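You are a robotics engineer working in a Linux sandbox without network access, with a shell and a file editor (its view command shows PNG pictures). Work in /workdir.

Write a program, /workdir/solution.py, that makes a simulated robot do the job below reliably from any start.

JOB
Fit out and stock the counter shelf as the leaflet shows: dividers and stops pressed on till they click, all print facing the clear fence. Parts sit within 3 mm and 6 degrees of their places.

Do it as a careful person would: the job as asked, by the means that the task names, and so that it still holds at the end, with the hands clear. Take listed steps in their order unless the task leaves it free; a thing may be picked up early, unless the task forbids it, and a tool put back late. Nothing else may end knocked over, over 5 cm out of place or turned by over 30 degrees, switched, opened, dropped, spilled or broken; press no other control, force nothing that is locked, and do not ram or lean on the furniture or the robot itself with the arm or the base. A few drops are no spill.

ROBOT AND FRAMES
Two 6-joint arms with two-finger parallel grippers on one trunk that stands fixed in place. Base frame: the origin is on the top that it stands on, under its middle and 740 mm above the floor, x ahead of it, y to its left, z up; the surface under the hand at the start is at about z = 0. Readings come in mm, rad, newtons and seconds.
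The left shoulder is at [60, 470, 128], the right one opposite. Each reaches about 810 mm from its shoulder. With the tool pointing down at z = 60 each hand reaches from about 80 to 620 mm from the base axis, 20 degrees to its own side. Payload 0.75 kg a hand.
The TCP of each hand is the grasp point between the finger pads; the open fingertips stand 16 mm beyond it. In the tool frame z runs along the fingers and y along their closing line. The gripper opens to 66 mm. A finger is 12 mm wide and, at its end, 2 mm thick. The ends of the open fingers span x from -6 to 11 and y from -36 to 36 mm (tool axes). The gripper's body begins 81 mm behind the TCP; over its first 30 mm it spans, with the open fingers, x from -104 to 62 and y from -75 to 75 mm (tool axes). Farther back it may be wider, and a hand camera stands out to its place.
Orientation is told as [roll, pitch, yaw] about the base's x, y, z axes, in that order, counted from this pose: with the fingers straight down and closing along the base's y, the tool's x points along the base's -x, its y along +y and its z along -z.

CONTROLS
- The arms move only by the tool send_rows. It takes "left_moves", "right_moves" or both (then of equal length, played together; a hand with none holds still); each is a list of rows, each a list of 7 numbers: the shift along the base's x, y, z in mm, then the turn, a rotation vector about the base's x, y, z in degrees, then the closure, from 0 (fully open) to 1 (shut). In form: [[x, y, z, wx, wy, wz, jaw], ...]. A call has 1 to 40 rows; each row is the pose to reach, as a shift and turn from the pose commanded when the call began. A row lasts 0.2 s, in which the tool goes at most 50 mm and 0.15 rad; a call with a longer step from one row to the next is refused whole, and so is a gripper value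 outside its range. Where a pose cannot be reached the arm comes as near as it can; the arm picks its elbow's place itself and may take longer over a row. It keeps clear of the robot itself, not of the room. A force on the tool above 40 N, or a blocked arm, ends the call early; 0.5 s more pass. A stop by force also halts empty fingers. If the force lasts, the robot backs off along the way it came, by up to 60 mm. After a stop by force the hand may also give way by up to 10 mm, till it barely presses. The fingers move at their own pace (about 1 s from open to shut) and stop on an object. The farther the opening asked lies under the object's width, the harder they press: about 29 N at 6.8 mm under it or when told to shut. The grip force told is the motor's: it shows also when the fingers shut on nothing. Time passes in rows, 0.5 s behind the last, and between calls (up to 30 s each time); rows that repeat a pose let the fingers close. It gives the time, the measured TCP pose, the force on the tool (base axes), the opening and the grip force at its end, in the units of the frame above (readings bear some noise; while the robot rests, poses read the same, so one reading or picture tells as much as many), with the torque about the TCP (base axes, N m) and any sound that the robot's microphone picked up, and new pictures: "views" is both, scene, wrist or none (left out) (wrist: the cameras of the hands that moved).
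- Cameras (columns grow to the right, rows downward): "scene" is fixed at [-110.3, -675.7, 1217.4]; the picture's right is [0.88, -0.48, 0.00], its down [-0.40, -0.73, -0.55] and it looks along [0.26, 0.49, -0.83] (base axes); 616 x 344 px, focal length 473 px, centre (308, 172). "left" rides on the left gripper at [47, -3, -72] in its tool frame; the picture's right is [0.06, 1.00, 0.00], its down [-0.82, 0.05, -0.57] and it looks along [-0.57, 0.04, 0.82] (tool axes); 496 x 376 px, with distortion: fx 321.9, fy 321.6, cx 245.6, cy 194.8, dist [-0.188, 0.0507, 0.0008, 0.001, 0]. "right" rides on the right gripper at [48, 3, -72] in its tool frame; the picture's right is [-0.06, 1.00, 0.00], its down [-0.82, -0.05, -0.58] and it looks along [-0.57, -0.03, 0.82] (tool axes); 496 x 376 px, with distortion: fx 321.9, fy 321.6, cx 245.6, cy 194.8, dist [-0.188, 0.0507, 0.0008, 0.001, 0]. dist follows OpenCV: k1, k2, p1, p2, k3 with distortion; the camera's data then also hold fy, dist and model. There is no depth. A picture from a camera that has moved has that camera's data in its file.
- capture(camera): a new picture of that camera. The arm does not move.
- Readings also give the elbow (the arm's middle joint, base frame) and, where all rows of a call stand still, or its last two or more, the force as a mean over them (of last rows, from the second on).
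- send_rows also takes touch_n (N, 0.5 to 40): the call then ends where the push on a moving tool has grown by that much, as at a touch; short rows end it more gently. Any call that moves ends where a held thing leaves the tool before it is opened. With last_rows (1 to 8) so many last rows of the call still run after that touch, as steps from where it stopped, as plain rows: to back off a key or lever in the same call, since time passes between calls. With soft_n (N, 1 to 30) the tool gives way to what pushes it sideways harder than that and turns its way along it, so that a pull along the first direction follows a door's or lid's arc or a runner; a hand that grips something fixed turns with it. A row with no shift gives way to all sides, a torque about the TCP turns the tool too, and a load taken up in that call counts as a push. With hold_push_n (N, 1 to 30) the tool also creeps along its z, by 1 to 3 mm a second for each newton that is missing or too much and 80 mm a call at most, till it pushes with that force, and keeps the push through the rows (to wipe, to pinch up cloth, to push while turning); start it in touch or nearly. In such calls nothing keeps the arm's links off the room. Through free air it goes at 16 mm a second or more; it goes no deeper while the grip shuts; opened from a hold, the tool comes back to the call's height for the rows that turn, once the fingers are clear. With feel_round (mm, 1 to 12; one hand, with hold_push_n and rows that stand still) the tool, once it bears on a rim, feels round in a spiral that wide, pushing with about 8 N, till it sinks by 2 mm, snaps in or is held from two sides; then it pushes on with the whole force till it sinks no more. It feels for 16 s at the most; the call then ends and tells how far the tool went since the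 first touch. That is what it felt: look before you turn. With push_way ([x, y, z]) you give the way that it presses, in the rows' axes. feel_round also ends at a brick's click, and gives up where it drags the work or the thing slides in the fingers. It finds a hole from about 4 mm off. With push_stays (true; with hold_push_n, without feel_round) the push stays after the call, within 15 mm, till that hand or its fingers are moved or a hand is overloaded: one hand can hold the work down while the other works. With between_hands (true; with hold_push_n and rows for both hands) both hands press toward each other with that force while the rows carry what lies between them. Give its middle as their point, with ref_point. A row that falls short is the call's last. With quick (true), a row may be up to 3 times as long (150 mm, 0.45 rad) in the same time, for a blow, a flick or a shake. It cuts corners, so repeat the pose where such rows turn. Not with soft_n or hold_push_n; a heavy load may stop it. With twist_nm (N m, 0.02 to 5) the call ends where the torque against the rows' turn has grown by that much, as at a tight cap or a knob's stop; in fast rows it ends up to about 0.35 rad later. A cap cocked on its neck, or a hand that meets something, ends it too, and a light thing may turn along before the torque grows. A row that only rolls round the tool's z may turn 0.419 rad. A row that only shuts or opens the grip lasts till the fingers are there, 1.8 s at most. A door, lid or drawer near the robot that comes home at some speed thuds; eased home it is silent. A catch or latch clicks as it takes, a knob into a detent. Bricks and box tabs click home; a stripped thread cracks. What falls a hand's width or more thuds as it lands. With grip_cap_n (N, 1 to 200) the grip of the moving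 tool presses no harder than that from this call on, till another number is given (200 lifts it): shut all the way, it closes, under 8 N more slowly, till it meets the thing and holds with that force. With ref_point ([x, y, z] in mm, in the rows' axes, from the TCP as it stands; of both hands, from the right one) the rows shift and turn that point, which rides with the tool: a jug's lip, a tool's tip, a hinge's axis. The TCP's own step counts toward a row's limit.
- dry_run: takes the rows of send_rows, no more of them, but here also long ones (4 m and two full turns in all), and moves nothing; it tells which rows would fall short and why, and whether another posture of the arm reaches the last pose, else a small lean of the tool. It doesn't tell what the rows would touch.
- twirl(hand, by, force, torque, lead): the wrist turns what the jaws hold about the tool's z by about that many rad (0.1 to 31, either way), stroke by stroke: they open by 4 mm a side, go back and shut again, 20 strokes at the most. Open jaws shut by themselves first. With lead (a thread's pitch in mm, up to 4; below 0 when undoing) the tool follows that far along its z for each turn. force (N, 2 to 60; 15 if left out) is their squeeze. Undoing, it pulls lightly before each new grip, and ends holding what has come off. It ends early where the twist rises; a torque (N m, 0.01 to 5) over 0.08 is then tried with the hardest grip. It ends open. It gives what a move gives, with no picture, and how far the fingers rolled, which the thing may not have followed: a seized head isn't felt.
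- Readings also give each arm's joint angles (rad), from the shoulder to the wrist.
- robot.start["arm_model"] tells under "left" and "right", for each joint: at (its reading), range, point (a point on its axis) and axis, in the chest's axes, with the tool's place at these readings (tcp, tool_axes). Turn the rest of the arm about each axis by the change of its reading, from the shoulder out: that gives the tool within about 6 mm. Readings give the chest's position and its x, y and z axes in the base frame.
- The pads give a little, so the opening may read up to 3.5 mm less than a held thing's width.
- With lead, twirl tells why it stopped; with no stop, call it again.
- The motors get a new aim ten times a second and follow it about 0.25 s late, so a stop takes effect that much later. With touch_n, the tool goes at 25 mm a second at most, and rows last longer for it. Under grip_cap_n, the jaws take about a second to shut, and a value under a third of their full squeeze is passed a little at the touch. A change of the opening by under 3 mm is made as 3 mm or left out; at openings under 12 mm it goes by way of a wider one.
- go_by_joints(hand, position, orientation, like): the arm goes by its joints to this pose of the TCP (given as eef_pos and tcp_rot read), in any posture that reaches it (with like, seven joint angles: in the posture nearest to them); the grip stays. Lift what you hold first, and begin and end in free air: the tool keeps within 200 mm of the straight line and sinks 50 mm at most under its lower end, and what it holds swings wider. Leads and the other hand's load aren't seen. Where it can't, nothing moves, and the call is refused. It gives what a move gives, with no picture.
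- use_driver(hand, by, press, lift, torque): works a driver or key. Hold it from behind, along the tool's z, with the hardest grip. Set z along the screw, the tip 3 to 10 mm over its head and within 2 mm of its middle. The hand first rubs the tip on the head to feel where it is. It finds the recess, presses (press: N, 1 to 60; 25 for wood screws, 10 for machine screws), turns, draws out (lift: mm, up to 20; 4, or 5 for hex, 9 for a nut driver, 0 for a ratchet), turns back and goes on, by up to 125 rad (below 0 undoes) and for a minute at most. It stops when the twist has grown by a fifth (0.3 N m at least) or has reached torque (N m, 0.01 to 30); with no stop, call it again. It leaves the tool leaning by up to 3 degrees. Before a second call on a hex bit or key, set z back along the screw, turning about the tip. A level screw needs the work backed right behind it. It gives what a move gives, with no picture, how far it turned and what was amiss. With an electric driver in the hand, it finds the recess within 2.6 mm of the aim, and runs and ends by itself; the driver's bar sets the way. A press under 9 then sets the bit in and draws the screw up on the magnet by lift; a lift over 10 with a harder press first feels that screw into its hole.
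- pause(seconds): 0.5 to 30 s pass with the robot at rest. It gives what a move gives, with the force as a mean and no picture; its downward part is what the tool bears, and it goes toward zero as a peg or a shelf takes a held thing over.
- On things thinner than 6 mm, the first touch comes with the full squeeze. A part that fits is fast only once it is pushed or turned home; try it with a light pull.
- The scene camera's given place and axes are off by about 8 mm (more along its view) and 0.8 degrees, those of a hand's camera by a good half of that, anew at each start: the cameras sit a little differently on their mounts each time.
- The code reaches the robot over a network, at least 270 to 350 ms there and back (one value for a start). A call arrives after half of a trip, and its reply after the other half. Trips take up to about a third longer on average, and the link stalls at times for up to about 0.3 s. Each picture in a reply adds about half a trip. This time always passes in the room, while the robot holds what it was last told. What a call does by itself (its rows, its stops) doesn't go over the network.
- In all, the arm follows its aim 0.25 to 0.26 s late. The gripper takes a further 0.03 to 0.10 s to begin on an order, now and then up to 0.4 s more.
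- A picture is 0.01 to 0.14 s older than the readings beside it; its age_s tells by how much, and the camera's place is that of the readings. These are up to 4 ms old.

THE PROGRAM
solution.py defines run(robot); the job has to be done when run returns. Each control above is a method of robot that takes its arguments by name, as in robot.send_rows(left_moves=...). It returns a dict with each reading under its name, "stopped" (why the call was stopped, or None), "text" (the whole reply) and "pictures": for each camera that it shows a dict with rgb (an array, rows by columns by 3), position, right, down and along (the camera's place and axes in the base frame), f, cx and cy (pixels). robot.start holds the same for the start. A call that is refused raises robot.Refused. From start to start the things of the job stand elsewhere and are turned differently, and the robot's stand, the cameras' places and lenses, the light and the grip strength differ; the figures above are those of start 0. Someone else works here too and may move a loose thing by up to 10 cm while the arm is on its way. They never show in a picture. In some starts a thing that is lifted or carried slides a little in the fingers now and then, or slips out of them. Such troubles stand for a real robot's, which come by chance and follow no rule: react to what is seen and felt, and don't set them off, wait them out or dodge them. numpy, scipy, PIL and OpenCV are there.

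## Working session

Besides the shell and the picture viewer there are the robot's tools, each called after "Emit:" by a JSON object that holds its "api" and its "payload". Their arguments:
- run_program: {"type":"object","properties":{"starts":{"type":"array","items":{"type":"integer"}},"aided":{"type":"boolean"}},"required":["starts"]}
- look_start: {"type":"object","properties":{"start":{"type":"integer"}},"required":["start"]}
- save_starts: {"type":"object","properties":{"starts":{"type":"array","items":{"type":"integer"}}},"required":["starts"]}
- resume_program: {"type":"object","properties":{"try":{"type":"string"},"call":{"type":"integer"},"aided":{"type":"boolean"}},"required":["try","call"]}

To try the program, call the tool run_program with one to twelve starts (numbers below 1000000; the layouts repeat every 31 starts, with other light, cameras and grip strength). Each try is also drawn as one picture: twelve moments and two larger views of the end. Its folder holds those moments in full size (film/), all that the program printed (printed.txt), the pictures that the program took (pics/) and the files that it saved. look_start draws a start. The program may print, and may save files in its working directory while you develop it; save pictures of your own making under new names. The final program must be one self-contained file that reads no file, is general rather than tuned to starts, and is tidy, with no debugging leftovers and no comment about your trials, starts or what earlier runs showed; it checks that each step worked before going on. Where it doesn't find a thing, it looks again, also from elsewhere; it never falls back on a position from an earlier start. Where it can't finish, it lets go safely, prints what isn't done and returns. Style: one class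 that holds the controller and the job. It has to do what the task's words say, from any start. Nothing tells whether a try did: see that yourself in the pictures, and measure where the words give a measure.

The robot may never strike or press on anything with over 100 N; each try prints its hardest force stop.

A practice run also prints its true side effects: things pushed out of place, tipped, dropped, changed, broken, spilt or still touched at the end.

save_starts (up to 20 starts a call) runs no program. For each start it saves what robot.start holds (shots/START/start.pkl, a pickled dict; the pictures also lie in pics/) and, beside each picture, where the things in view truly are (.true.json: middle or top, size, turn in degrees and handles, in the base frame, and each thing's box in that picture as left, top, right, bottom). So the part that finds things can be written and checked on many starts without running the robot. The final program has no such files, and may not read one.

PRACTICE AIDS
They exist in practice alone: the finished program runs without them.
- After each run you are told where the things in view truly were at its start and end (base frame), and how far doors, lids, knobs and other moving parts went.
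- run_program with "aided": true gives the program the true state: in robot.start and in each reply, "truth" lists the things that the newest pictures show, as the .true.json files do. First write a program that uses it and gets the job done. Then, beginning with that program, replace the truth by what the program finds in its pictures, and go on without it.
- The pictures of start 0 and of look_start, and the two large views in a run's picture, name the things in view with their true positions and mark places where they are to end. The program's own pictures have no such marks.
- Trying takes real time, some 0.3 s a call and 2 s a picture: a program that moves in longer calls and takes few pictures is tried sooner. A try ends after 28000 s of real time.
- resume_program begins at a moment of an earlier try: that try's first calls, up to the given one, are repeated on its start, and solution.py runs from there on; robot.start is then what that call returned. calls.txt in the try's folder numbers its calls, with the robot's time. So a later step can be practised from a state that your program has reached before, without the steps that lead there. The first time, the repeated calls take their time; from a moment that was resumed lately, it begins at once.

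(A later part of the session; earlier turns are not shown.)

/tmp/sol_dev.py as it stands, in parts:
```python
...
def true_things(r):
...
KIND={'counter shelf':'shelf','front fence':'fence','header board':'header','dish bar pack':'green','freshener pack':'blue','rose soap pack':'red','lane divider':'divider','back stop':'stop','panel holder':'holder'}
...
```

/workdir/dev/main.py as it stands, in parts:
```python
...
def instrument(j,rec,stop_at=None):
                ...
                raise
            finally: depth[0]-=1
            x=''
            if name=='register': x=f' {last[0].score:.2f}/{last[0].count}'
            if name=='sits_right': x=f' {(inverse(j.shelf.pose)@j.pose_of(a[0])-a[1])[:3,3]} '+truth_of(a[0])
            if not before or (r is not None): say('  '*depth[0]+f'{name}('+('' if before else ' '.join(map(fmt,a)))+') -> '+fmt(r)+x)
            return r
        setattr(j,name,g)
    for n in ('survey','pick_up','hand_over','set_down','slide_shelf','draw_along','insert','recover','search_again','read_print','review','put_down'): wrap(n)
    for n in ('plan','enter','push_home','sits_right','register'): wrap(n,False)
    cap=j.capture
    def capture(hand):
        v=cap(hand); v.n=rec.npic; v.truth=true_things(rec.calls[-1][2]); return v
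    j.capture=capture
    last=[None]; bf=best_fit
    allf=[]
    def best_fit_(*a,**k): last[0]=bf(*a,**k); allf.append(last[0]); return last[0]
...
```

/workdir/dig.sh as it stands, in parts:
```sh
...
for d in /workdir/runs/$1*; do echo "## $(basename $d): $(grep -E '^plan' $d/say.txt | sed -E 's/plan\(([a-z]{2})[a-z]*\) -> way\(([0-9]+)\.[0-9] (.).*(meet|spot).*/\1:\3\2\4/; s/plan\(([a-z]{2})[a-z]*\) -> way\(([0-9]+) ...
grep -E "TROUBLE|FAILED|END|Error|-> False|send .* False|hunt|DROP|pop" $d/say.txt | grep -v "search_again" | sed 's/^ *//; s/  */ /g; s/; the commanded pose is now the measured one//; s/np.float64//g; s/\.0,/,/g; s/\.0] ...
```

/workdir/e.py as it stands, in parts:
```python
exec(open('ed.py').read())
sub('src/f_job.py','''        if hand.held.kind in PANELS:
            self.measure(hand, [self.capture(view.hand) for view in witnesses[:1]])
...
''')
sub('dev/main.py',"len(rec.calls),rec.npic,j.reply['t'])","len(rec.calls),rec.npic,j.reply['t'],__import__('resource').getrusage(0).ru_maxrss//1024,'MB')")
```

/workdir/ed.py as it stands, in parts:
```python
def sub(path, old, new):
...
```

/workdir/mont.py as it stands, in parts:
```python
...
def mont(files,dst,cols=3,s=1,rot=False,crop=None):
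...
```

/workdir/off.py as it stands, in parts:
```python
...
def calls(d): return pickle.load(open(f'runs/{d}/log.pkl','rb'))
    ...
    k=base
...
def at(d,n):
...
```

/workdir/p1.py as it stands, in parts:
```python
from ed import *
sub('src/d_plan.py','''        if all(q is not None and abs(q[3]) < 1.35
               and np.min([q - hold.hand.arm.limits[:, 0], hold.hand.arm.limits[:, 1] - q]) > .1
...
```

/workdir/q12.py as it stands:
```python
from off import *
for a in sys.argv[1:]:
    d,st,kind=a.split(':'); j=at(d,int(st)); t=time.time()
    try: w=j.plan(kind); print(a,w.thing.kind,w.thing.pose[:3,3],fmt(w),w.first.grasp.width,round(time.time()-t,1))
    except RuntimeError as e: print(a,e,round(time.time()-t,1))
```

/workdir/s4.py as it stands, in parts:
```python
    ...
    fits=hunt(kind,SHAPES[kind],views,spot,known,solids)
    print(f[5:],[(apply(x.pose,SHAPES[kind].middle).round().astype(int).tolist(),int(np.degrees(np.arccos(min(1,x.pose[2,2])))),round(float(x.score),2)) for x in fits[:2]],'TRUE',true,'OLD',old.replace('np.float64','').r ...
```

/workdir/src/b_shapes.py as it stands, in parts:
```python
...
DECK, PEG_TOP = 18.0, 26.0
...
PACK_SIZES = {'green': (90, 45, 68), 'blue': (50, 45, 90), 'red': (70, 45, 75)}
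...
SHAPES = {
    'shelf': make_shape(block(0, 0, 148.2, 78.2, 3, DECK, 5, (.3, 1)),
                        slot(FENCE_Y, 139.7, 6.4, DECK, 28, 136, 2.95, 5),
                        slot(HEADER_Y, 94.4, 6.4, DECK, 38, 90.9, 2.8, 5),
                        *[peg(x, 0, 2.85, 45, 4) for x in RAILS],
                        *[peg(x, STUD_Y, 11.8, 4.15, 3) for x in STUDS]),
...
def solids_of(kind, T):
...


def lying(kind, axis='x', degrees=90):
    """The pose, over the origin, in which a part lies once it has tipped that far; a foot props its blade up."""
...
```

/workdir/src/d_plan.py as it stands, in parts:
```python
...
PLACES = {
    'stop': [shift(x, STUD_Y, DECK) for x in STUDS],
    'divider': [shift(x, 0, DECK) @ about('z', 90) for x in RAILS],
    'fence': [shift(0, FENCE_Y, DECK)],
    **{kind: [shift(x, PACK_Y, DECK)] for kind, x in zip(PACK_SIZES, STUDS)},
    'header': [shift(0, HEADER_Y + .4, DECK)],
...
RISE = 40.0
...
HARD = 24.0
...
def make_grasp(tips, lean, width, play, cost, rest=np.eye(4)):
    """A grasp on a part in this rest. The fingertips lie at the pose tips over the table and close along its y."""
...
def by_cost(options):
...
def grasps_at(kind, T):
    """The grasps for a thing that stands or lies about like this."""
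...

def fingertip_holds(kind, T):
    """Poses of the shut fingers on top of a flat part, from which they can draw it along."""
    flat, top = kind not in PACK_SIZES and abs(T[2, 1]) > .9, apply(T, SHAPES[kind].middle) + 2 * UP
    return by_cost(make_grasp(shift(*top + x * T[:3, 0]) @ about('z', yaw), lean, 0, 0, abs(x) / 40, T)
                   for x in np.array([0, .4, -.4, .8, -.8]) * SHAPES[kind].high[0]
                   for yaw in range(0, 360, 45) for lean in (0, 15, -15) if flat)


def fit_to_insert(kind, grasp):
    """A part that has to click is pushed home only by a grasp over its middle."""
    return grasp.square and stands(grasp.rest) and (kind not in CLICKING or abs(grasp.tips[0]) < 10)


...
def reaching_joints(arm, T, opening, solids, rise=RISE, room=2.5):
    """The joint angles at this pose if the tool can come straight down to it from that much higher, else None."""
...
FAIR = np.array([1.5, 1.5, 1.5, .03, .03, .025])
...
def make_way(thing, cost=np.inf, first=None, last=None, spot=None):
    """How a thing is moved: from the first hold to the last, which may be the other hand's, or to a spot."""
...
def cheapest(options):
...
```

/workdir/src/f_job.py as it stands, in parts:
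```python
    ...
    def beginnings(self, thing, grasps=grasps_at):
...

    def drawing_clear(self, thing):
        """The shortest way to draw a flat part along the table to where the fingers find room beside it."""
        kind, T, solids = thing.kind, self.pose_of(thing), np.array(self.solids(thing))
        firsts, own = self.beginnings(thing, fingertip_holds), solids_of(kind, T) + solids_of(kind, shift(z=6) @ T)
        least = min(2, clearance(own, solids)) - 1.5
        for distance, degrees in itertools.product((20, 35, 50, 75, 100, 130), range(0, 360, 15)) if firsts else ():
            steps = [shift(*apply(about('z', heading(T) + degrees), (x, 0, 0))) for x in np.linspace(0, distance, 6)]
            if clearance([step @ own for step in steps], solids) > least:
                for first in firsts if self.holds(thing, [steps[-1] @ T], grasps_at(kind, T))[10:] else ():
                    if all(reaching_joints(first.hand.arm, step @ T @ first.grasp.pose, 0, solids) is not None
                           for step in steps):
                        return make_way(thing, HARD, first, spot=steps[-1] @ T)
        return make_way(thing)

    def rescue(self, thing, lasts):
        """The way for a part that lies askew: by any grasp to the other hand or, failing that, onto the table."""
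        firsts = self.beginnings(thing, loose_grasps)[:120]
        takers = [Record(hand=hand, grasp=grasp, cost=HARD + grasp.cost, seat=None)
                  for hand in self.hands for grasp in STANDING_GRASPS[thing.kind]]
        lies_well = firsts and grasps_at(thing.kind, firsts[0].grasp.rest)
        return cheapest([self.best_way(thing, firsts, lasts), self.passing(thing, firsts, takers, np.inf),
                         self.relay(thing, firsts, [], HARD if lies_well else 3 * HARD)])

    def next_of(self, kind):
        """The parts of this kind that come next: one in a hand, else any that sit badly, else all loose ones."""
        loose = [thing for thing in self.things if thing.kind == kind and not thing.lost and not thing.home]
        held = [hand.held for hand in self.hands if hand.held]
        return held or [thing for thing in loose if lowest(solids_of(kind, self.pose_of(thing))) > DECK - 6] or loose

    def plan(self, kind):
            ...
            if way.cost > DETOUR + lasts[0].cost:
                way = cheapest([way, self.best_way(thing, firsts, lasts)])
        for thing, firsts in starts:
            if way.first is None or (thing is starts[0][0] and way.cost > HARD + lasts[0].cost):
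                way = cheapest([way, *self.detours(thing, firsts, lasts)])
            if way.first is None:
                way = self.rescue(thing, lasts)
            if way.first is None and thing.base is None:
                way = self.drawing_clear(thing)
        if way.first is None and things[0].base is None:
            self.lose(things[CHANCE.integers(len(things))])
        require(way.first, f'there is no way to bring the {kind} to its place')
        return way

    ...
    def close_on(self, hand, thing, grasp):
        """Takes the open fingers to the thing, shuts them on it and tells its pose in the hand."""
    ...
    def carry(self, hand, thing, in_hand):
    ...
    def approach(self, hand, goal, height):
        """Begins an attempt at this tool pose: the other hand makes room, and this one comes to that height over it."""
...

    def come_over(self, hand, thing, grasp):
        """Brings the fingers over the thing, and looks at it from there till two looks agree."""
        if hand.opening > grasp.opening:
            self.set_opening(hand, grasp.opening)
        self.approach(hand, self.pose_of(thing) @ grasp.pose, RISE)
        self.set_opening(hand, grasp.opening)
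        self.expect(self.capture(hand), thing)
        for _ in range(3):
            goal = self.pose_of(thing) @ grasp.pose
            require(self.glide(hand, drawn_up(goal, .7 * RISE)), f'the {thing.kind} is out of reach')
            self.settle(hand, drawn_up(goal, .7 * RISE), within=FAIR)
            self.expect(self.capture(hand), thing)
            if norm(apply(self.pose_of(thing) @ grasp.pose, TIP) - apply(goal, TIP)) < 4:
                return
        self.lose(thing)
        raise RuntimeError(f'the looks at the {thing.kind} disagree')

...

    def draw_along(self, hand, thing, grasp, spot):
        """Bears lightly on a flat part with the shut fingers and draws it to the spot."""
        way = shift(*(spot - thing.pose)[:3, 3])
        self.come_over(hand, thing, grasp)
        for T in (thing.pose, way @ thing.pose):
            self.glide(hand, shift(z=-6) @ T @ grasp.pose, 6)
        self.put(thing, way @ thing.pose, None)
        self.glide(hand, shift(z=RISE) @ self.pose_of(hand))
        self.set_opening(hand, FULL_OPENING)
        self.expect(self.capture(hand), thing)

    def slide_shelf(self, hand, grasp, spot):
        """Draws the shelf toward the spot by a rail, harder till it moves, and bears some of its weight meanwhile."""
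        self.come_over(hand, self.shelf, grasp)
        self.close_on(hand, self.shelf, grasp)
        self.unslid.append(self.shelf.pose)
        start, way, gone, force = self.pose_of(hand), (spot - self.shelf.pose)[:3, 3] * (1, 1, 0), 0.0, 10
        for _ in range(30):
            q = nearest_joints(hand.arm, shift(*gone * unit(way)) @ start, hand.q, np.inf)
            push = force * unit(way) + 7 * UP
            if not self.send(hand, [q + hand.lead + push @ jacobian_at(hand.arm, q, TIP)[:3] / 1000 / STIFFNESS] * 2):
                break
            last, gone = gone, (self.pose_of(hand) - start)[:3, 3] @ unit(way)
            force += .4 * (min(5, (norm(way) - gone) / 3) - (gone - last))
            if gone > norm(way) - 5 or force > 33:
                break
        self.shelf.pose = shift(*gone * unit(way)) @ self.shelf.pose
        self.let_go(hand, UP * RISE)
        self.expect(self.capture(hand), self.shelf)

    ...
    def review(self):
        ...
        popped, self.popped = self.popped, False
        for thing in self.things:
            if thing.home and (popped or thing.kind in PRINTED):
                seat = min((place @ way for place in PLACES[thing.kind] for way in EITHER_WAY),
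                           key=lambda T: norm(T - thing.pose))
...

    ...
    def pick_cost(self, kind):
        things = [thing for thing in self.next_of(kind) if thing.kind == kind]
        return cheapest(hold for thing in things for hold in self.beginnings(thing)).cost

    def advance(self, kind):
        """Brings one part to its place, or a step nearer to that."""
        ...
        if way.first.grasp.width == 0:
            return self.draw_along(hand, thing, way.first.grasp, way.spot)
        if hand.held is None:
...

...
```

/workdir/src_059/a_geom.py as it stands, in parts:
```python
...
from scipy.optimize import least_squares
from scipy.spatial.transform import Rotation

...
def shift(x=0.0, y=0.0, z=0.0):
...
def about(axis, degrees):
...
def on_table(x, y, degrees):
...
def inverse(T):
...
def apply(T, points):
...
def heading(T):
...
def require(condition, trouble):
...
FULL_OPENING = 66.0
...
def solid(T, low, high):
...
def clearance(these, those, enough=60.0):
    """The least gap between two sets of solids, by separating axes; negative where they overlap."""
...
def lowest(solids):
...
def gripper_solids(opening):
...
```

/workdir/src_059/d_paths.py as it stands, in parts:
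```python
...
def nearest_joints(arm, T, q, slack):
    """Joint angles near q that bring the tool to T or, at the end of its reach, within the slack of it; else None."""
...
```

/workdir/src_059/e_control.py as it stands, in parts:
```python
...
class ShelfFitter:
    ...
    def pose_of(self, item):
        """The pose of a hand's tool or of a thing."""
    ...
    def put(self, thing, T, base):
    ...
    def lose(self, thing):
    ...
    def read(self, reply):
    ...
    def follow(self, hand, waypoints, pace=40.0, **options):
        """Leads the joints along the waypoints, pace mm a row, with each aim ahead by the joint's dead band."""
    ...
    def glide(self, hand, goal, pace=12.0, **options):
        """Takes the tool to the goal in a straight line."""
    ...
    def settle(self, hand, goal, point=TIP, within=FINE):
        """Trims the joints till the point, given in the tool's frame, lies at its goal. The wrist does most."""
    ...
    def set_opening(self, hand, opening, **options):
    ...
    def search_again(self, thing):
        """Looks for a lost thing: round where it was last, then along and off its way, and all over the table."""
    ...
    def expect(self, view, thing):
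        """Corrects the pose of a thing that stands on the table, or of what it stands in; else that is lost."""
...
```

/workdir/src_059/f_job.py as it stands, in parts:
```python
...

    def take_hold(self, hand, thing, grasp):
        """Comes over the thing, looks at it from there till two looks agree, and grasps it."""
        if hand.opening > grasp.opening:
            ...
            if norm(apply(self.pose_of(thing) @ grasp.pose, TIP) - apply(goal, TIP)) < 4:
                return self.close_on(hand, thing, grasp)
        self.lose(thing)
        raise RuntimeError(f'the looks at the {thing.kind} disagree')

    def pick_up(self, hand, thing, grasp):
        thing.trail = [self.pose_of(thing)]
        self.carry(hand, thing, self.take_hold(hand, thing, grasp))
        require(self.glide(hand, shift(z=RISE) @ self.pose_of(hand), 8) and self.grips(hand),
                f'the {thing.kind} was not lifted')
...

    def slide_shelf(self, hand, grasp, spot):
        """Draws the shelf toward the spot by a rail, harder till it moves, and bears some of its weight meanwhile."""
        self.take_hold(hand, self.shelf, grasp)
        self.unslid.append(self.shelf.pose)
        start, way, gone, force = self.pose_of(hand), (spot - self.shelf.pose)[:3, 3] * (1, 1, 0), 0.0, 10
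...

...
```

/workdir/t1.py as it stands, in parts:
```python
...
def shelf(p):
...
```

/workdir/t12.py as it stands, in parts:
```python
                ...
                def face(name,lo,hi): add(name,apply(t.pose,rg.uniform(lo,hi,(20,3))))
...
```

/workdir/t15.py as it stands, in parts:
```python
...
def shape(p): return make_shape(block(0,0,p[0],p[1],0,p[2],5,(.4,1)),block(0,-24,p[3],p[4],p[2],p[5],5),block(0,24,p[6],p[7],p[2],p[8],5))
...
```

```bash
cd /workdir && sed -n '/== fence #539/,$p' runs/065_start210/say.txt | sed 's/  */ /g; s/np.float64//g; s/\.0,/,/g; s/\.0]/]/g' | grep -v -E "register|recover|search_again" | cut -c1-190 | head -48; cat mont.py; python3 - <<'E'
from off import *
C=calls('065_start210')
for i,(n,k,r) in enumerate(C):
    if n=='capture' and 535<i<600: print(i,[(t['centre'],t['yaw'],t['tilt']) for t in true_things(r) if KIND.get(t['name'])=='fence'])
E
```

```text
== fence #539
plan(fence) -> way(24.0 rightg(x0 c0.0) spot[ 382 -252 14])
draw_along(right fence g(x0 c0.0) [ 382 -252 14]) #539 t1330 r1542
 refit fence v136r 0.95/36 [0.2 0. 0.2] [-0.1 0.3 0.4] 
 refit fence v137r 0.95/32 [-0. -0. -0.2] [ 0.2 -0.3 -0.2] 
 refit fence v138r 0.61/57 [ 1.1 0.2 -2.3] [-0. -4.4 -1.3] 
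== fence #550
plan(fence) -> way(9.5 rightg(x0 c0.0) > leftg(x-55 c1.5) meet)
pick_up(right fence g(x0 c0.0)) #550 t1364 r1579
 refit fence v139r 0.67/148 [-0.2 -0.4 -3.6] [ 0.9 -4.9 -0.9] 
 refit fence v140r 0.59/101 [-0.4 0.2 -2.2] [ 0.8 -2.6 -0.3] 
 TROUBLE the fingers missed the fence
== fence #562
plan(fence) -> way(9.5 rightg(x0 c0.0) > leftg(x-55 c1.5) meet)
pick_up(right fence g(x0 c0.0)) #562 t1394 r1611
 refit fence v141r 0.43/86 [-3. -0.1 0.5] [ 0.2 -0. -1.3] 
 refit fence v142r 0.17/86 [ 2.9 0.2 -0.2] [-0.2 0.6 1.9] FAILED
 TROUBLE the fence is not where it was
 refit holder v143r 0.83/497 [-9.5 0.7 5.7] [0.4 0.1 0.9] 
 hunt hunt144.pkl fence [ 365.8 -253.7 0. ] 39s [([365, -248, 9], 109, (0.6), 496), ([365, -248, 9], 70, (0.59), 496), ([365, -247, 9], 107, (0.58), 501)] TRUE [([363, -248, 10], 63)]
 refit fence v147r 0.71/173 [-2.7 -3.5 7.9] [-1.8 5.5 0.4] 
== fence #579
plan(fence) -> way(24.0 rightg(x-108 c2.7) spot[ 385 -380 9])
draw_along(right fence g(x-108 c2.7) [ 385 -380 9]) #579 t1453 r1707
 refit fence v148r 0.26/85 [ 2.3 0.3 -0.2] [-0.4 2.8 0. ] FAILED
 TROUBLE the fence is not where it was
 refit holder v149r 0.83/547 [ 0.2 -1.1 -0. ] [0.4 0.1 0.3] 
 hunt hunt150.pkl fence [ 362.8 -253.7 0. ] 30s [([365, -247, 8], 113, (0.55), 434), ([364, -247, 8], 112, (0.55), 430), ([365, -248, 8], 111, (0.55), 433)] TRUE [([363, -248, 10], 63)]
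 refit fence v153r 0.71/172 [-2.1 -5. 9.5] [-1.4 2.2 0. ] 
== fence #595
plan(fence) -> way(24.0 rightg(x-108 c2.7) spot[ 385 -381 10])
draw_along(right fence g(x-108 c2.7) [ 385 -381 10]) #595 t1518 r1786
 refit fence v154r 0.21/87 [ 2.2 0.3 -0.2] [-0.3 2.5 -0.2] FAILED
 TROUBLE the fence is not where it was
 refit holder v155r 0.83/545 [0.2 0.1 0.1] [-0. -0.1 -0.1] 
 hunt hunt156.pkl fence [ 362.4 -251.3 0. ] 21s [([365, -247, 8], 112, (0.59), 434), ([365, -247, 8], 112, (0.59), 438), ([365, -247, 8], 67, (0.59), 439)] TRUE [([363, -248, 10], 63)]
 refit fence v159r 0.71/173 [-2.3 -3.9 9. ] [-1.3 2.8 0.1] 
== fence #611
plan(fence) -> way(24.0 rightg(x-108 c2.7) spot[ 385 -380 10])
draw_along(right fence g(x-108 c2.7) [ 385 -380 10]) #611 t1582 r1848
 refit fence v160r 0.68/40 [ 0.9 0.1 -0.2] [-0.2 2.2 -0. ] 
 refit fence v161r 0.70/36 [ 0. 0. -0.1] [-0. 1.1 -0.1] 
 refit fence v162r 0.37/70 [ 0.6 0.2 -0.2] [-0.4 0.2 -0.3] FAILED
 TROUBLE the fence is not where it was
 refit holder v163r 0.83/494 [-0.2 0.9 0.1] [-0.2 -0. -0.2] 
 hunt hunt164.pkl fence [ 368.7 -351.4 0. ] 16s [([365, -249, 9], 110, (0.67), 467), ([365, -249, 9], 111, (0.64), 425), ([365, -249, 9], 68, (0.64), 422)] TRUE [([363, -250, 9], 65)]
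 refit fence v167r 0.73/174 [-3. -4.9 8.4] [-0.9 3.8 0. ] 
== fence #635
import sys,cv2,numpy as np,glob
def mont(files,dst,cols=3,s=1,rot=False,crop=None):
    ims=[]
    for f in files:
        im=cv2.imread(f) if isinstance(f,str) else f
        if crop: im=im[crop[1]:crop[3],crop[0]:crop[2]]
        if rot: im=np.ascontiguousarray(im[::-1,::-1])
        im=cv2.resize(im,None,fx=s,fy=s,interpolation=cv2.INTER_CUBIC if s>=1 else cv2.INTER_AREA)
        if isinstance(f,str): cv2.putText(im,'/'.join(f.split('/')[-3::2])[:-4],(2,12),0,.45,(0,255,255),1)
        ims.append(im)
    H=max(i.shape[0] for i in ims);W=max(i.shape[1] for i in ims)
    rows=(len(ims)+cols-1)//cols
    o=np.zeros((rows*H,cols*W,3),np.uint8)
    for k,im in enumerate(ims): o[k//cols*H:k//cols*H+im.shape[0],k%cols*W:k%cols*W+im.shape[1]]=im
    cv2.imwrite(dst,o)
if __name__=='__main__':
    a=sys.argv
    mont(a[5:],a[1],int(a[2]),float(a[3]),a[4]=='r')
536 [([370.0, -209.0, 15.0], -83.0, 81)]
539 [([370.0, -209.0, 15.0], -83.0, 81)]
542 [([370.0, -209.0, 15.0], -83.0, 81)]
545 [([370.0, -209.0, 15.0], -83.0, 81)]
550 [([364.0, -250.0, 12.0], -85.0, 72)]
553 [([364.0, -250.0, 12.0], -85.0, 72)]
556 [([364.0, -250.0, 12.0], -85.0, 72)]
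564 [([363.0, -248.0, 10.0], -86.0, 63)]
566 [([363.0, -248.0, 10.0], -86.0, 63)]
571 [([363.0, -248.0, 10.0], -86.0, 63)]
573 [([363.0, -248.0, 10.0], -86.0, 63)]
575 [([363.0, -248.0, 10.0], -86.0, 63)]
577 [([363.0, -248.0, 10.0], -86.0, 63)]
579 [([363.0, -248.0, 10.0], -86.0, 63)]
582 [([363.0, -248.0, 10.0], -86.0, 63)]
587 [([363.0, -248.0, 10.0], -86.0, 63)]
589 [([363.0, -248.0, 10.0], -86.0, 63)]
591 [([363.0, -248.0, 10.0], -86.0, 63)]
593 [([363.0, -248.0, 10.0], -86.0, 63)]
595 [([363.0, -248.0, 10.0], -86.0, 63)]
598 [([363.0, -248.0, 10.0], -86.0, 63)]
```

```bash
cd /workdir && python3 mont.py m.png 3 0.9 r runs/065_start210/v{136,138,139,140,147,148}.jpg && python3 top.py 065_start210:502 065_start210:579 065_start207:553 065_start208:632 && python3 -c "
import cv2,numpy as np
a=cv2.imread('m.png');b=cv2.imread('top.png');b=cv2.resize(b,(a.shape[1],b.shape[0]*a.shape[1]//b.shape[1]));cv2.imwrite('m.png',np.vstack([a,b]))"
```

```text
(no output)
```

View /workdir/m.png

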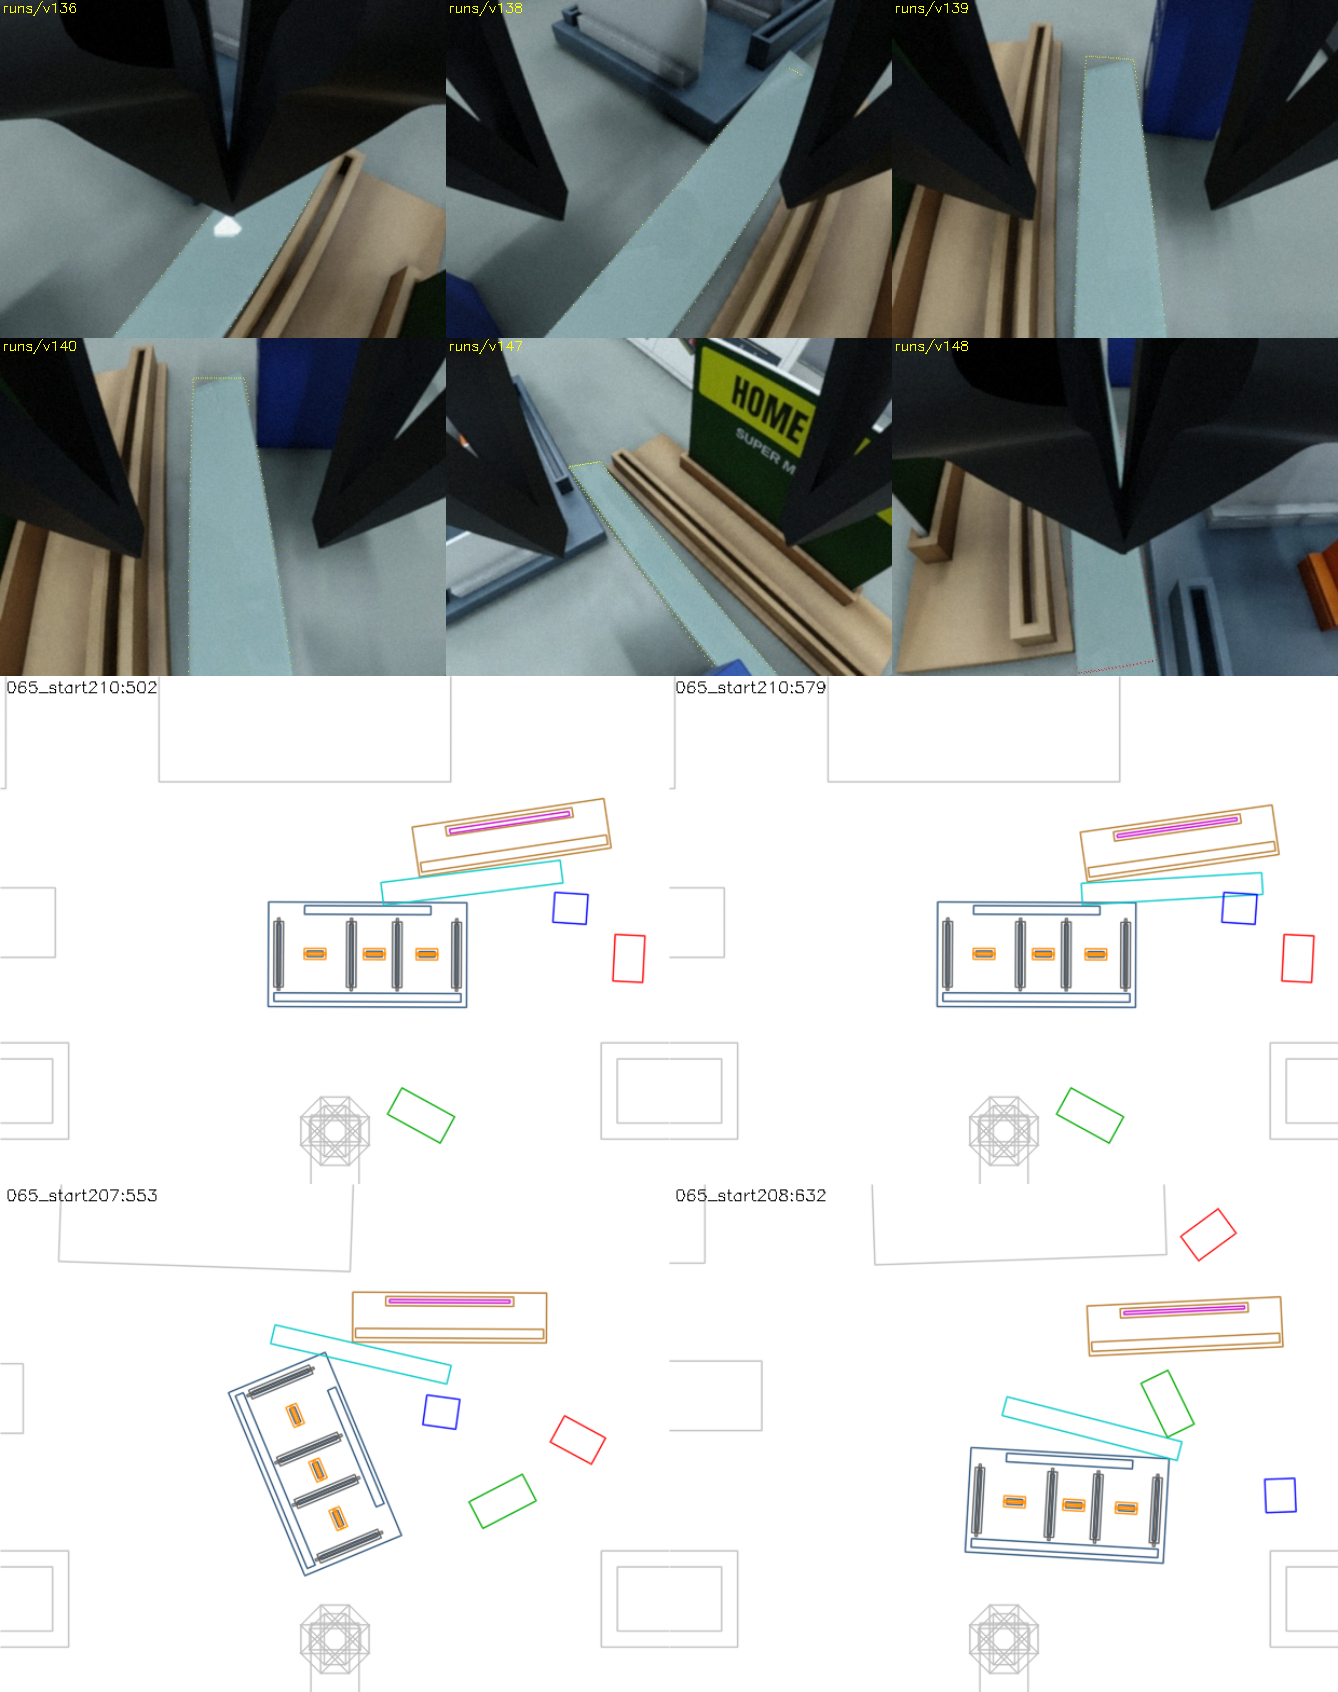

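```bash
cd /workdir && for s in 209 212; do echo "### $s"; tac runs/065_start$s/say.txt | awk '/DROP/{n++} {print} n=='$([ $s = 212 ] && echo 2 || echo 1)'{exit}' | tac | grep -E "^==|DROP|TROUBLE|^plan|hunt|FAILED|draw_al|send" | sed 's/^ *//; s/  */ /g; s/np.float64//g; s/\.0,/,/g; s/\.0]/]/g; s/; the commanded pose is now the measured one//' | cut -c1-200 | head -22; done; python3 - <<'E'
import cv2,glob,numpy as np
from mont import mont
f=[sorted(glob.glob(f'runs/065_start{s}/v*.jpg'),key=lambda x:int(x.split('/v')[-1][:-4]))[-k] for s in (209,212) for k in (1,2,3)]
mont(f,'m.png',3,.9,True)
E
```

```text
### 209
DROP red row 13 of 36 thud 0.0 [([315, -242, 38], 59, 0)]
send right False test drop thud [ 0.2 -0.8 -0.4] #770
TROUBLE the right hand has not got through
hunt hunt150.pkl red [ 300.5 -227.1 0. ] 55s [([310, -246, 39], 0, (0.62), 556), ([310, -246, 39], 0, (0.62), 556), ([310, -246, 39], 0, (0.62), 555)] TRUE [([315, -242, 38], 0)]
== red #810
plan(red) -> way(0.0 rightg(x0 c0.0) > rightg(x0 c0.0))
== blue #887
TROUBLE no hand reaches the place of the blue
== blue #891
TROUBLE no hand reaches the place of the blue
== blue #891
TROUBLE no hand reaches the place of the blue
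== blue #891
TROUBLE no hand reaches the place of the blue
== blue #891
TROUBLE no hand reaches the place of the blue
== blue #891
TROUBLE no hand reaches the place of the blue
== blue #891
TROUBLE no hand reaches the place of the blue
== blue #891
TROUBLE no hand reaches the place of the blue
### 212
DROP blue row 6 of 14 thud 0.0 [([218, -305, 23], -89, 90)]
send right False test drop thud [-0.6 -1.1 0.3] #906
TROUBLE the right hand has not got through
hunt hunt162.pkl green [305.3 -65.3 0. ] 54s [([472, -130, 95], 70, (0.33), 325), ([447, -140, 105], 24, (0.27), 338), ([525, -297, 53], 92, 0, 0)] TRUE [([168, 16, 71], 89)]
hunt hunt165.pkl blue [ 254. -181.3 0. ] 51s [([216, -311, 25], 90, (0.63), 294), ([218, -311, 18], 90, (0.55), 296), ([238, -331, 19], 90, (0.4), 391)] TRUE [([218, -305, 23], 90)]
== blue #939
plan(blue) -> way(19.7 rightg(x0 c0.0) > leftg(x-8 c0.9) meet)
== red #1012
plan(red) -> way(0.0 rightg(x0 c0.0) > rightg(x0 c0.0))
send right False stopped in row 6 (right hand): the held thing left the tool None [ 0.7 0.5 -2.1] #1045
TROUBLE the red was not lifted
== red #1159
plan(red) -> way(0.0 rightg(x0 c0.0) > rightg(x0 c0.0))
DROP red row 13 of 20 None 0.0 [([102, -192, 23], -64, 90)]
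send right False test drop None [-1.1 -0.7 -0.4] #1189
TROUBLE the right hand has not got through
hunt hunt235.pkl green [ 79.4 -102.3 0. ] 12s [([95, -197, 23], 90, (0.53), 444), ([109, -202, 23], 89, (0.52), 437), ([109, -202, 23], 90, (0.5), 436)] TRUE [([169, 15, 71], 86)]
hunt hunt239.pkl red [ 193.2 -174.7 0. ] 18s [([161, -163, 75], 90, (0.17), 432)] TRUE [([102, -192, 23], 90)]
== green #1207
TROUBLE there is no way to bring the green to its place
hunt hunt244.pkl green [ 106.7 -162.5 0. ] 17s [([95, -198, 23], 89, (0.6), 529), ([95, -198, 23], 90, (0.56), 529), ([-17, -378, 95], 85, (0.37), 230)] TRUE [([169, 15, 71], 86)]
hunt hunt248.pkl red [ 205.3 -122.1 0. ] 11s [([173, 142, 61], 99, (0.41), 149), ([143, 129, 63], 76, (0.37), 103), ([66, -66, 75], 89, (0.25), 322)] TRUE [([102, -192, 23], 90)]
```

View /workdir/m.png

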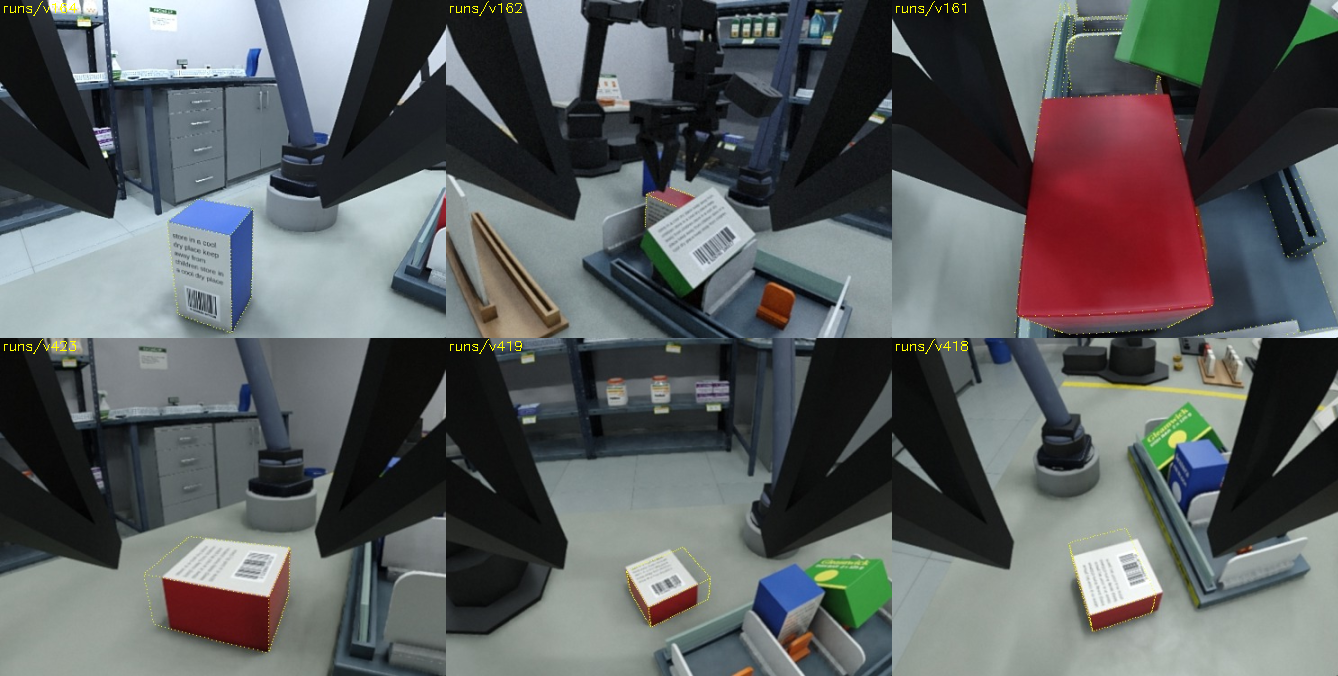

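```bash
cd /workdir && head -12 src/a_geom.py && cat > e1.py <<'E'
from ed import sub
import re
s=open('src/d_plan.py').read()
a=s.index('def fingertip_holds'); b=s.index('def fit_to_insert')
s=s[:a]+'''def nudges(kind, T):
    """Poses to which shut fingers can bring a part that lies on its face, each with the fingers' poses on that face.

    A pack is tipped up over one of its long edges; a thin part is drawn along and comes to lie flat.
    """
    (a, b, c), up, middle = SHAPES[kind].high, np.sign(T[2, 1]), SHAPES[kind].middle

    def touches(points, slants):
        return by_cost(make_grasp(shift(*apply(T, point)) @ about('z', heading(T) + yaw) @ about('x', slant), lean,
                                  0, 18, abs(point[0]) / 40 + (slant / 30) ** 2, T)
                       for point, yaw, slant, lean in itertools.product(points, range(0, 360, 90), slants, (0, 15, -15)))

    if kind in PACK_SIZES:
        for z, out in ((0, -1), (c, 1)):
            edge = shift(0, -up * b, z)
            yield (T @ edge @ shift(z=-8 * out) @ about('x', 90 * up * out) @ inverse(edge),
                   touches([(0, up * b, z - 9 * out)], (28, -28)))
        return
    flat = on_table(*apply(T, middle)[:2], heading(T)) @ lying(kind, 'x', 90 * up)
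    grasps = touches([middle + (part * a, 2 * up, 0) for part in (0, .4, -.4, .8, -.8)], (0, 15, -15))
    for distance, degrees in itertools.product((20, 35, 50, 75, 100, 130), range(0, 360, 15)):
        yield shift(*apply(about('z', heading(T) + degrees), (distance, 0, 0))) @ flat, grasps


def screw_path(T, spot):
    screw = logm(inverse(T) @ spot).real
    return [T @ expm(part * screw) for part in np.linspace(0, 1, 7)]


def trailing(grasp, path):
    """Poses of the tool, unturned, whose fingertips stay on one point of a part that goes along the path."""
    return [shift(*apply(T - path[0], grasp.tips)) @ path[0] @ grasp.pose for T in path]


'''+s[b:]
open('src/d_plan.py','w').write(s)
sub('src/a_geom.py',"from scipy.spatial","from scipy.linalg import expm, logm\nfrom scipy.spatial")
s=open('src/f_job.py').read()
a=s.index('    def drawing_clear'); b=s.index('    def rescue')
s=s[:a]+'''    def nudging(self, thing):
        """The way to nudge a part that lies on its face to a pose at which the fingers can take it."""
        kind, T, solids = thing.kind, self.pose_of(thing), np.array(self.solids(thing))

        def room(path):
            return clearance([solids_of(kind, shift(z=z) @ each) for each in path for z in (0, 6)], solids)

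        least, firsts = min(2, room([T])) - 3, {}
        for spot, grasps in nudges(kind, T) if abs(T[2, 1]) > .55 else ():
            path = screw_path(T, spot)
            if room(path) > least and room([spot]) > -1.5 and self.holds(thing, [spot], grasps_at(kind, spot))[10:]:
                if id(grasps) not in firsts:
                    firsts[id(grasps)] = self.holds(thing, [T], grasps)
                for first in firsts[id(grasps)]:
                    tools = trailing(first.grasp, path)
                    if (clearance(tools[-1] @ gripper_solids(0), solids_of(kind, spot)) > -4
                            and all(reaching_joints(first.hand.arm, tool, 0, solids) is not None for tool in tools)):
                        return make_way(thing, HARD, first, spot=spot)
        return make_way(thing)

'''+s[b:]
a=s.index('    def draw_along'); b=s.index('    def slide_shelf')
s=s[:a]+'''    def nudge(self, hand, thing, grasp, spot):
        """Feels for a part with the shut fingers and, bearing lightly on it, leads it to the spot."""
        move = inverse(thing.pose) @ spot
        self.come_over(hand, thing, grasp)
        self.set_opening(hand, 0)
        tools = trailing(grasp, screw_path(thing.pose, thing.pose @ move))
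        self.glide(hand, shift(z=6) @ tools[0], 6)
        self.settle(hand, shift(z=6) @ tools[0], within=FAIR)
        for depth in range(2, 20, 3):
            if not self.glide(hand, shift(z=-depth) @ tools[0], 6) or hand.force[2] > 4:
                break
        line = [nearest_joints(hand.arm, shift(z=-depth) @ tool, hand.q, np.inf) for tool in tools]
        self.follow(hand, line, 5)
        self.put(thing, thing.pose @ move, None)
        self.glide(hand, self.pose_of(hand) @ shift(z=-2 * RISE))
        self.lose(thing)
        require(self.search_again(thing), f'the {thing.kind} was not found after a nudge')

'''+s[b:]
s=s.replace('self.drawing_clear(thing)','self.nudging(thing)').replace('self.draw_along(','self.nudge(')
open('src/f_job.py','w').write(s)
sub('dev/main.py',"'draw_along',","'nudge',")
sub('src/f_job.py','''    def next_of(self, kind):
        """The parts of this kind that come next: one in a hand, else any that sit badly, else all loose ones."""
        loose = [thing for thing in self.things if thing.kind == kind and not thing.lost and not thing.home]
        held = [hand.held for hand in self.hands if hand.held]
        return held or [thing for thing in loose if lowest(solids_of(kind, self.pose_of(thing))) > DECK - 6] or loose
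''','''    def over_shelf(self, thing):
        a, b, _ = SHAPES['shelf'].high
        space = solid(self.shelf.pose, (-a, -b, DECK), (a, b, 150))
        return clearance(solids_of(thing.kind, self.pose_of(thing)), space) < 0

    def next_of(self, kind):
        """The parts of this kind that come next: one in a hand, else any astray on the shelf, else all loose ones."""
        loose = [thing for thing in self.things if thing.kind == kind and not thing.lost and not thing.home]
        return [hand.held for hand in self.hands if hand.held] or list(filter(self.over_shelf, loose)) or loose
''')
sub('src/f_job.py','''        things = [thing for thing in self.next_of(kind) if thing.kind == kind]
        return cheapest(hold for thing in things for hold in self.beginnings(thing)).cost
''','''        things = [thing for thing in self.next_of(kind) if thing.kind == kind]
        holds = (hold for thing in things for hold in self.beginnings(thing))
        return -1 if any(map(self.over_shelf, things)) else cheapest(holds).cost
''')
sub('src/f_job.py','''        for thing in self.things:
            if thing.lost and (thing.kind not in PLACES''','''        for thing in 2 * self.things:
            if thing.lost and (thing.kind not in PLACES''')
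E
python3 e1.py; sed -n '/^def apply/,/^def from_twist/p' src/a_geom.py; sed -n '/^def nearest_joints/,/^def hand_solids/p' src/d_paths.py; python3 q12.py 061_start199:528:fence 061_start197:641:fence 065_start210:502:fence 065_start210:579:fence 065_start207:539:fence 065_start207:553:fence 065_start208:620:fence 065_start208:632:fence 065_start209:887:green 065_start213:301:divider 061_start204:845:green
```

```text
"""Fits out and stocks the counter shelf as its leaflet shows.

Lengths are in mm, angles in rad unless they are named degrees; a pose is a 4 x 4 matrix.
"""
import itertools
from types import SimpleNamespace as Record

import cv2
import numpy as np
from scipy.optimize import least_squares
from scipy.spatial.transform import Rotation

def apply(T, points):
    return np.asarray(points, float) @ T[:3, :3].T + T[:3, 3]


def from_twist(d):
def nearest_joints(arm, T, q, slack):
    """Joint angles near q that bring the tool to T or, at the end of its reach, within the slack of it; else None."""
    exact = solve_joints(arm, T, q)
    if exact is not None:
        return exact
    near = least_squares(lambda x: difference(T, forward(arm, x)[0]) * POSE_WEIGHTS, np.clip(q, *arm.limits.T),
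                         bounds=arm.limits.T, max_nfev=20)
    return near.x if norm(near.fun) < slack else None


def straight_line(arm, q, goal):
    """Joint angles that lead the tool straight to the goal, or None."""
    start = forward(arm, q)[0]
    way, line = difference(goal, start), []
    for part in np.linspace(0, 1, 2 + int(max(norm(way[:3]), 200 * norm(way[3:])) / 15))[1:]:
        q = nearest_joints(arm, moved(start, way * part), q, 5)
        if q is None:
            return None
        line.append(q)
    return line


def hand_solids(hand):
061_start199:528:fence fence [ 444.6 -134.3    2.6] way(24.0 rightg(x-0 c0.0) spot[449 -34   2]) 0 6.4
061_start197:641:fence there is no way to bring the fence to its place 7.5
065_start210:502:fence there is no way to bring the fence to its place 6.0
065_start210:579:fence there is no way to bring the fence to its place 5.5
065_start207:539:fence there is no way to bring the fence to its place 3.5
065_start207:553:fence there is no way to bring the fence to its place 3.5
065_start208:620:fence fence [ 327.7 -134.9   24.2] way(24.0 rightg(x-0 c0.0) spot[344 -87   2]) 0 4.0
065_start208:632:fence fence [ 327.8 -135.    24.4] way(24.0 rightg(x0 c0.0) spot[ 336 -117    2]) 0 3.9Traceback (most recent call last):
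  File "/workdir/q12.py", line 4, in <module>
    try: w=j.plan(kind); print(a,w.thing.kind,w.thing.pose[:3,3],fmt(w),w.first.grasp.width,round(time.time()-t,1))
           ~~~~~~^^^^^^
  File "<string>", line 2030, in plan
  File "<string>", line 1839, in read_print
  File "<string>", line 1656, in look_at
  File "<string>", line 1612, in park
  File "<string>", line 1608, in travel
  File "<string>", line 1569, in follow
  File "<string>", line 1543, in send
AttributeError: 'Dry' object has no attribute 'send_rows'
```

```bash
cd /workdir && cat > q13.py <<'E'
from off import *
for a in sys.argv[1:]:
    d,st,kind=a.split(':'); j=at(d,int(st)); thing=j.next_of(kind)[0]; T,solids=j.pose_of(thing),np.array(j.solids(thing))
    def room(path): return clearance([solids_of(kind, shift(z=z) @ each) for each in path for z in (0, 6)], solids)
    least=min(2,room([T]))-3; F=None; print(a,'room',round(room([T]),1),'flat',T[2,1].round(2))
    for spot,grasps in nudges(kind,T):
        path=screw_path(T,spot)
        if room(path)>least-3 and room([spot])>-1.5:
            n=len(j.holds(thing,[spot],grasps_at(kind,spot)))
            if F is None or kind in PACK_SIZES: F=j.holds(thing,[T],grasps); print('  firsts',len(F))
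            if n: print('  ',(apply(spot,SHAPES[kind].middle)-apply(T,SHAPES[kind].middle)).round(),round(room(path),1),n,sum(all(reaching_joints(f.hand.arm,t,0,solids) is not None for t in trailing(f.grasp,path)) for f in F))
E
python3 q13.py 061_start197:641:fence 065_start210:502:fence 065_start210:579:fence 065_start207:539:fence 065_start207:553:fence
```

```text
061_start197:641:fence room -0.6 flat 1.0
  firsts 12
   [-4. 75. -2.] -0.7 3 0
   [ -6. 100.  -2.] -0.7 14 0
   [ -8. 130.  -2.] -0.7 28 0
065_start210:502:fence room -4.0 flat 0.99
  firsts 27
   [120.  49. -14.] -8.6 5 0
065_start210:579:fence room -6.3 flat 0.91
065_start207:539:fence room -0.4 flat 0.82
065_start207:553:fence room -1.3 flat 0.78
```

```bash
cd /workdir && cat > e1.py <<'E'
from ed import sub
sub('src/f_job.py','''    def come_over(self, hand, thing, grasp):
        """Brings the fingers over the thing, and looks at it from there till two looks agree."""''','''    def take_hold(self, hand, thing, grasp):
        """Comes over the thing, looks at it from there till two looks agree, and grasps it."""''')
sub('src/f_job.py',"""                return
        self.lose(thing)""","""                return self.close_on(hand, thing, grasp)
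        self.lose(thing)""")
sub('src/f_job.py',"""        self.come_over(hand, thing, grasp)
        self.carry(hand, thing, self.close_on(hand, thing, grasp))
""","""        self.carry(hand, thing, self.take_hold(hand, thing, grasp))
""")
sub('src/f_job.py',"""        self.come_over(hand, self.shelf, grasp)
        self.close_on(hand, self.shelf, grasp)
""","""        self.take_hold(hand, self.shelf, grasp)
""")
sub('src/f_job.py',"""        self.come_over(hand, thing, grasp)
        self.set_opening(hand, 0)
        tools = trailing(grasp, screw_path(thing.pose, thing.pose @ move))
""","""        self.approach(hand, thing.pose @ grasp.pose, 2.5 * RISE)
        self.set_opening(hand, FULL_OPENING)
        self.expect(self.capture(hand), thing)
        self.set_opening(hand, 0)
        tools = trailing(grasp, screw_path(thing.pose, thing.pose @ move))
        self.approach(hand, tools[0], RISE)
""")
sub('src/d_plan.py',"0, 18, abs(point[0])","0, 0, abs(point[0])")
sub('src/d_plan.py',"(20, 35, 50, 75, 100, 130)","(20, 35, 50, 75, 100, 130, 160, 200)")
E
python3 e1.py; python3 q13.py 061_start197:641:fence 065_start210:502:fence 065_start210:579:fence 065_start207:539:fence 065_start207:553:fence
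```

```text
061_start197:641:fence room -0.6 flat 1.0
  firsts 39
   [-4. 75. -2.] -0.7 3 6
   [ -6. 100.  -2.] -0.7 14 5
   [ -8. 130.  -2.] -0.7 28 4
   [ -9. 160.  -2.] -0.7 42 4
   [-12. 200.  -2.] -0.7 60 4
065_start210:502:fence room -4.0 flat 0.99
  firsts 48
   [120.  49. -14.] -8.6 5 1
   [  20. -159.  -14.] -4.0 15 0
   [ 98. 126. -14.] -8.5 17 0
   [  25. -198.  -14.] -4.0 31 0
   [ 158. -123.  -14.] -8.7 20 0
065_start210:579:fence room -6.3 flat 0.91
  firsts 35
   [ 149. -133.  -15.] -9.9 32 0
   [179. -90. -15.] -9.6 30 0
065_start207:539:fence room -0.4 flat 0.82
065_start207:553:fence room -1.3 flat 0.78
```

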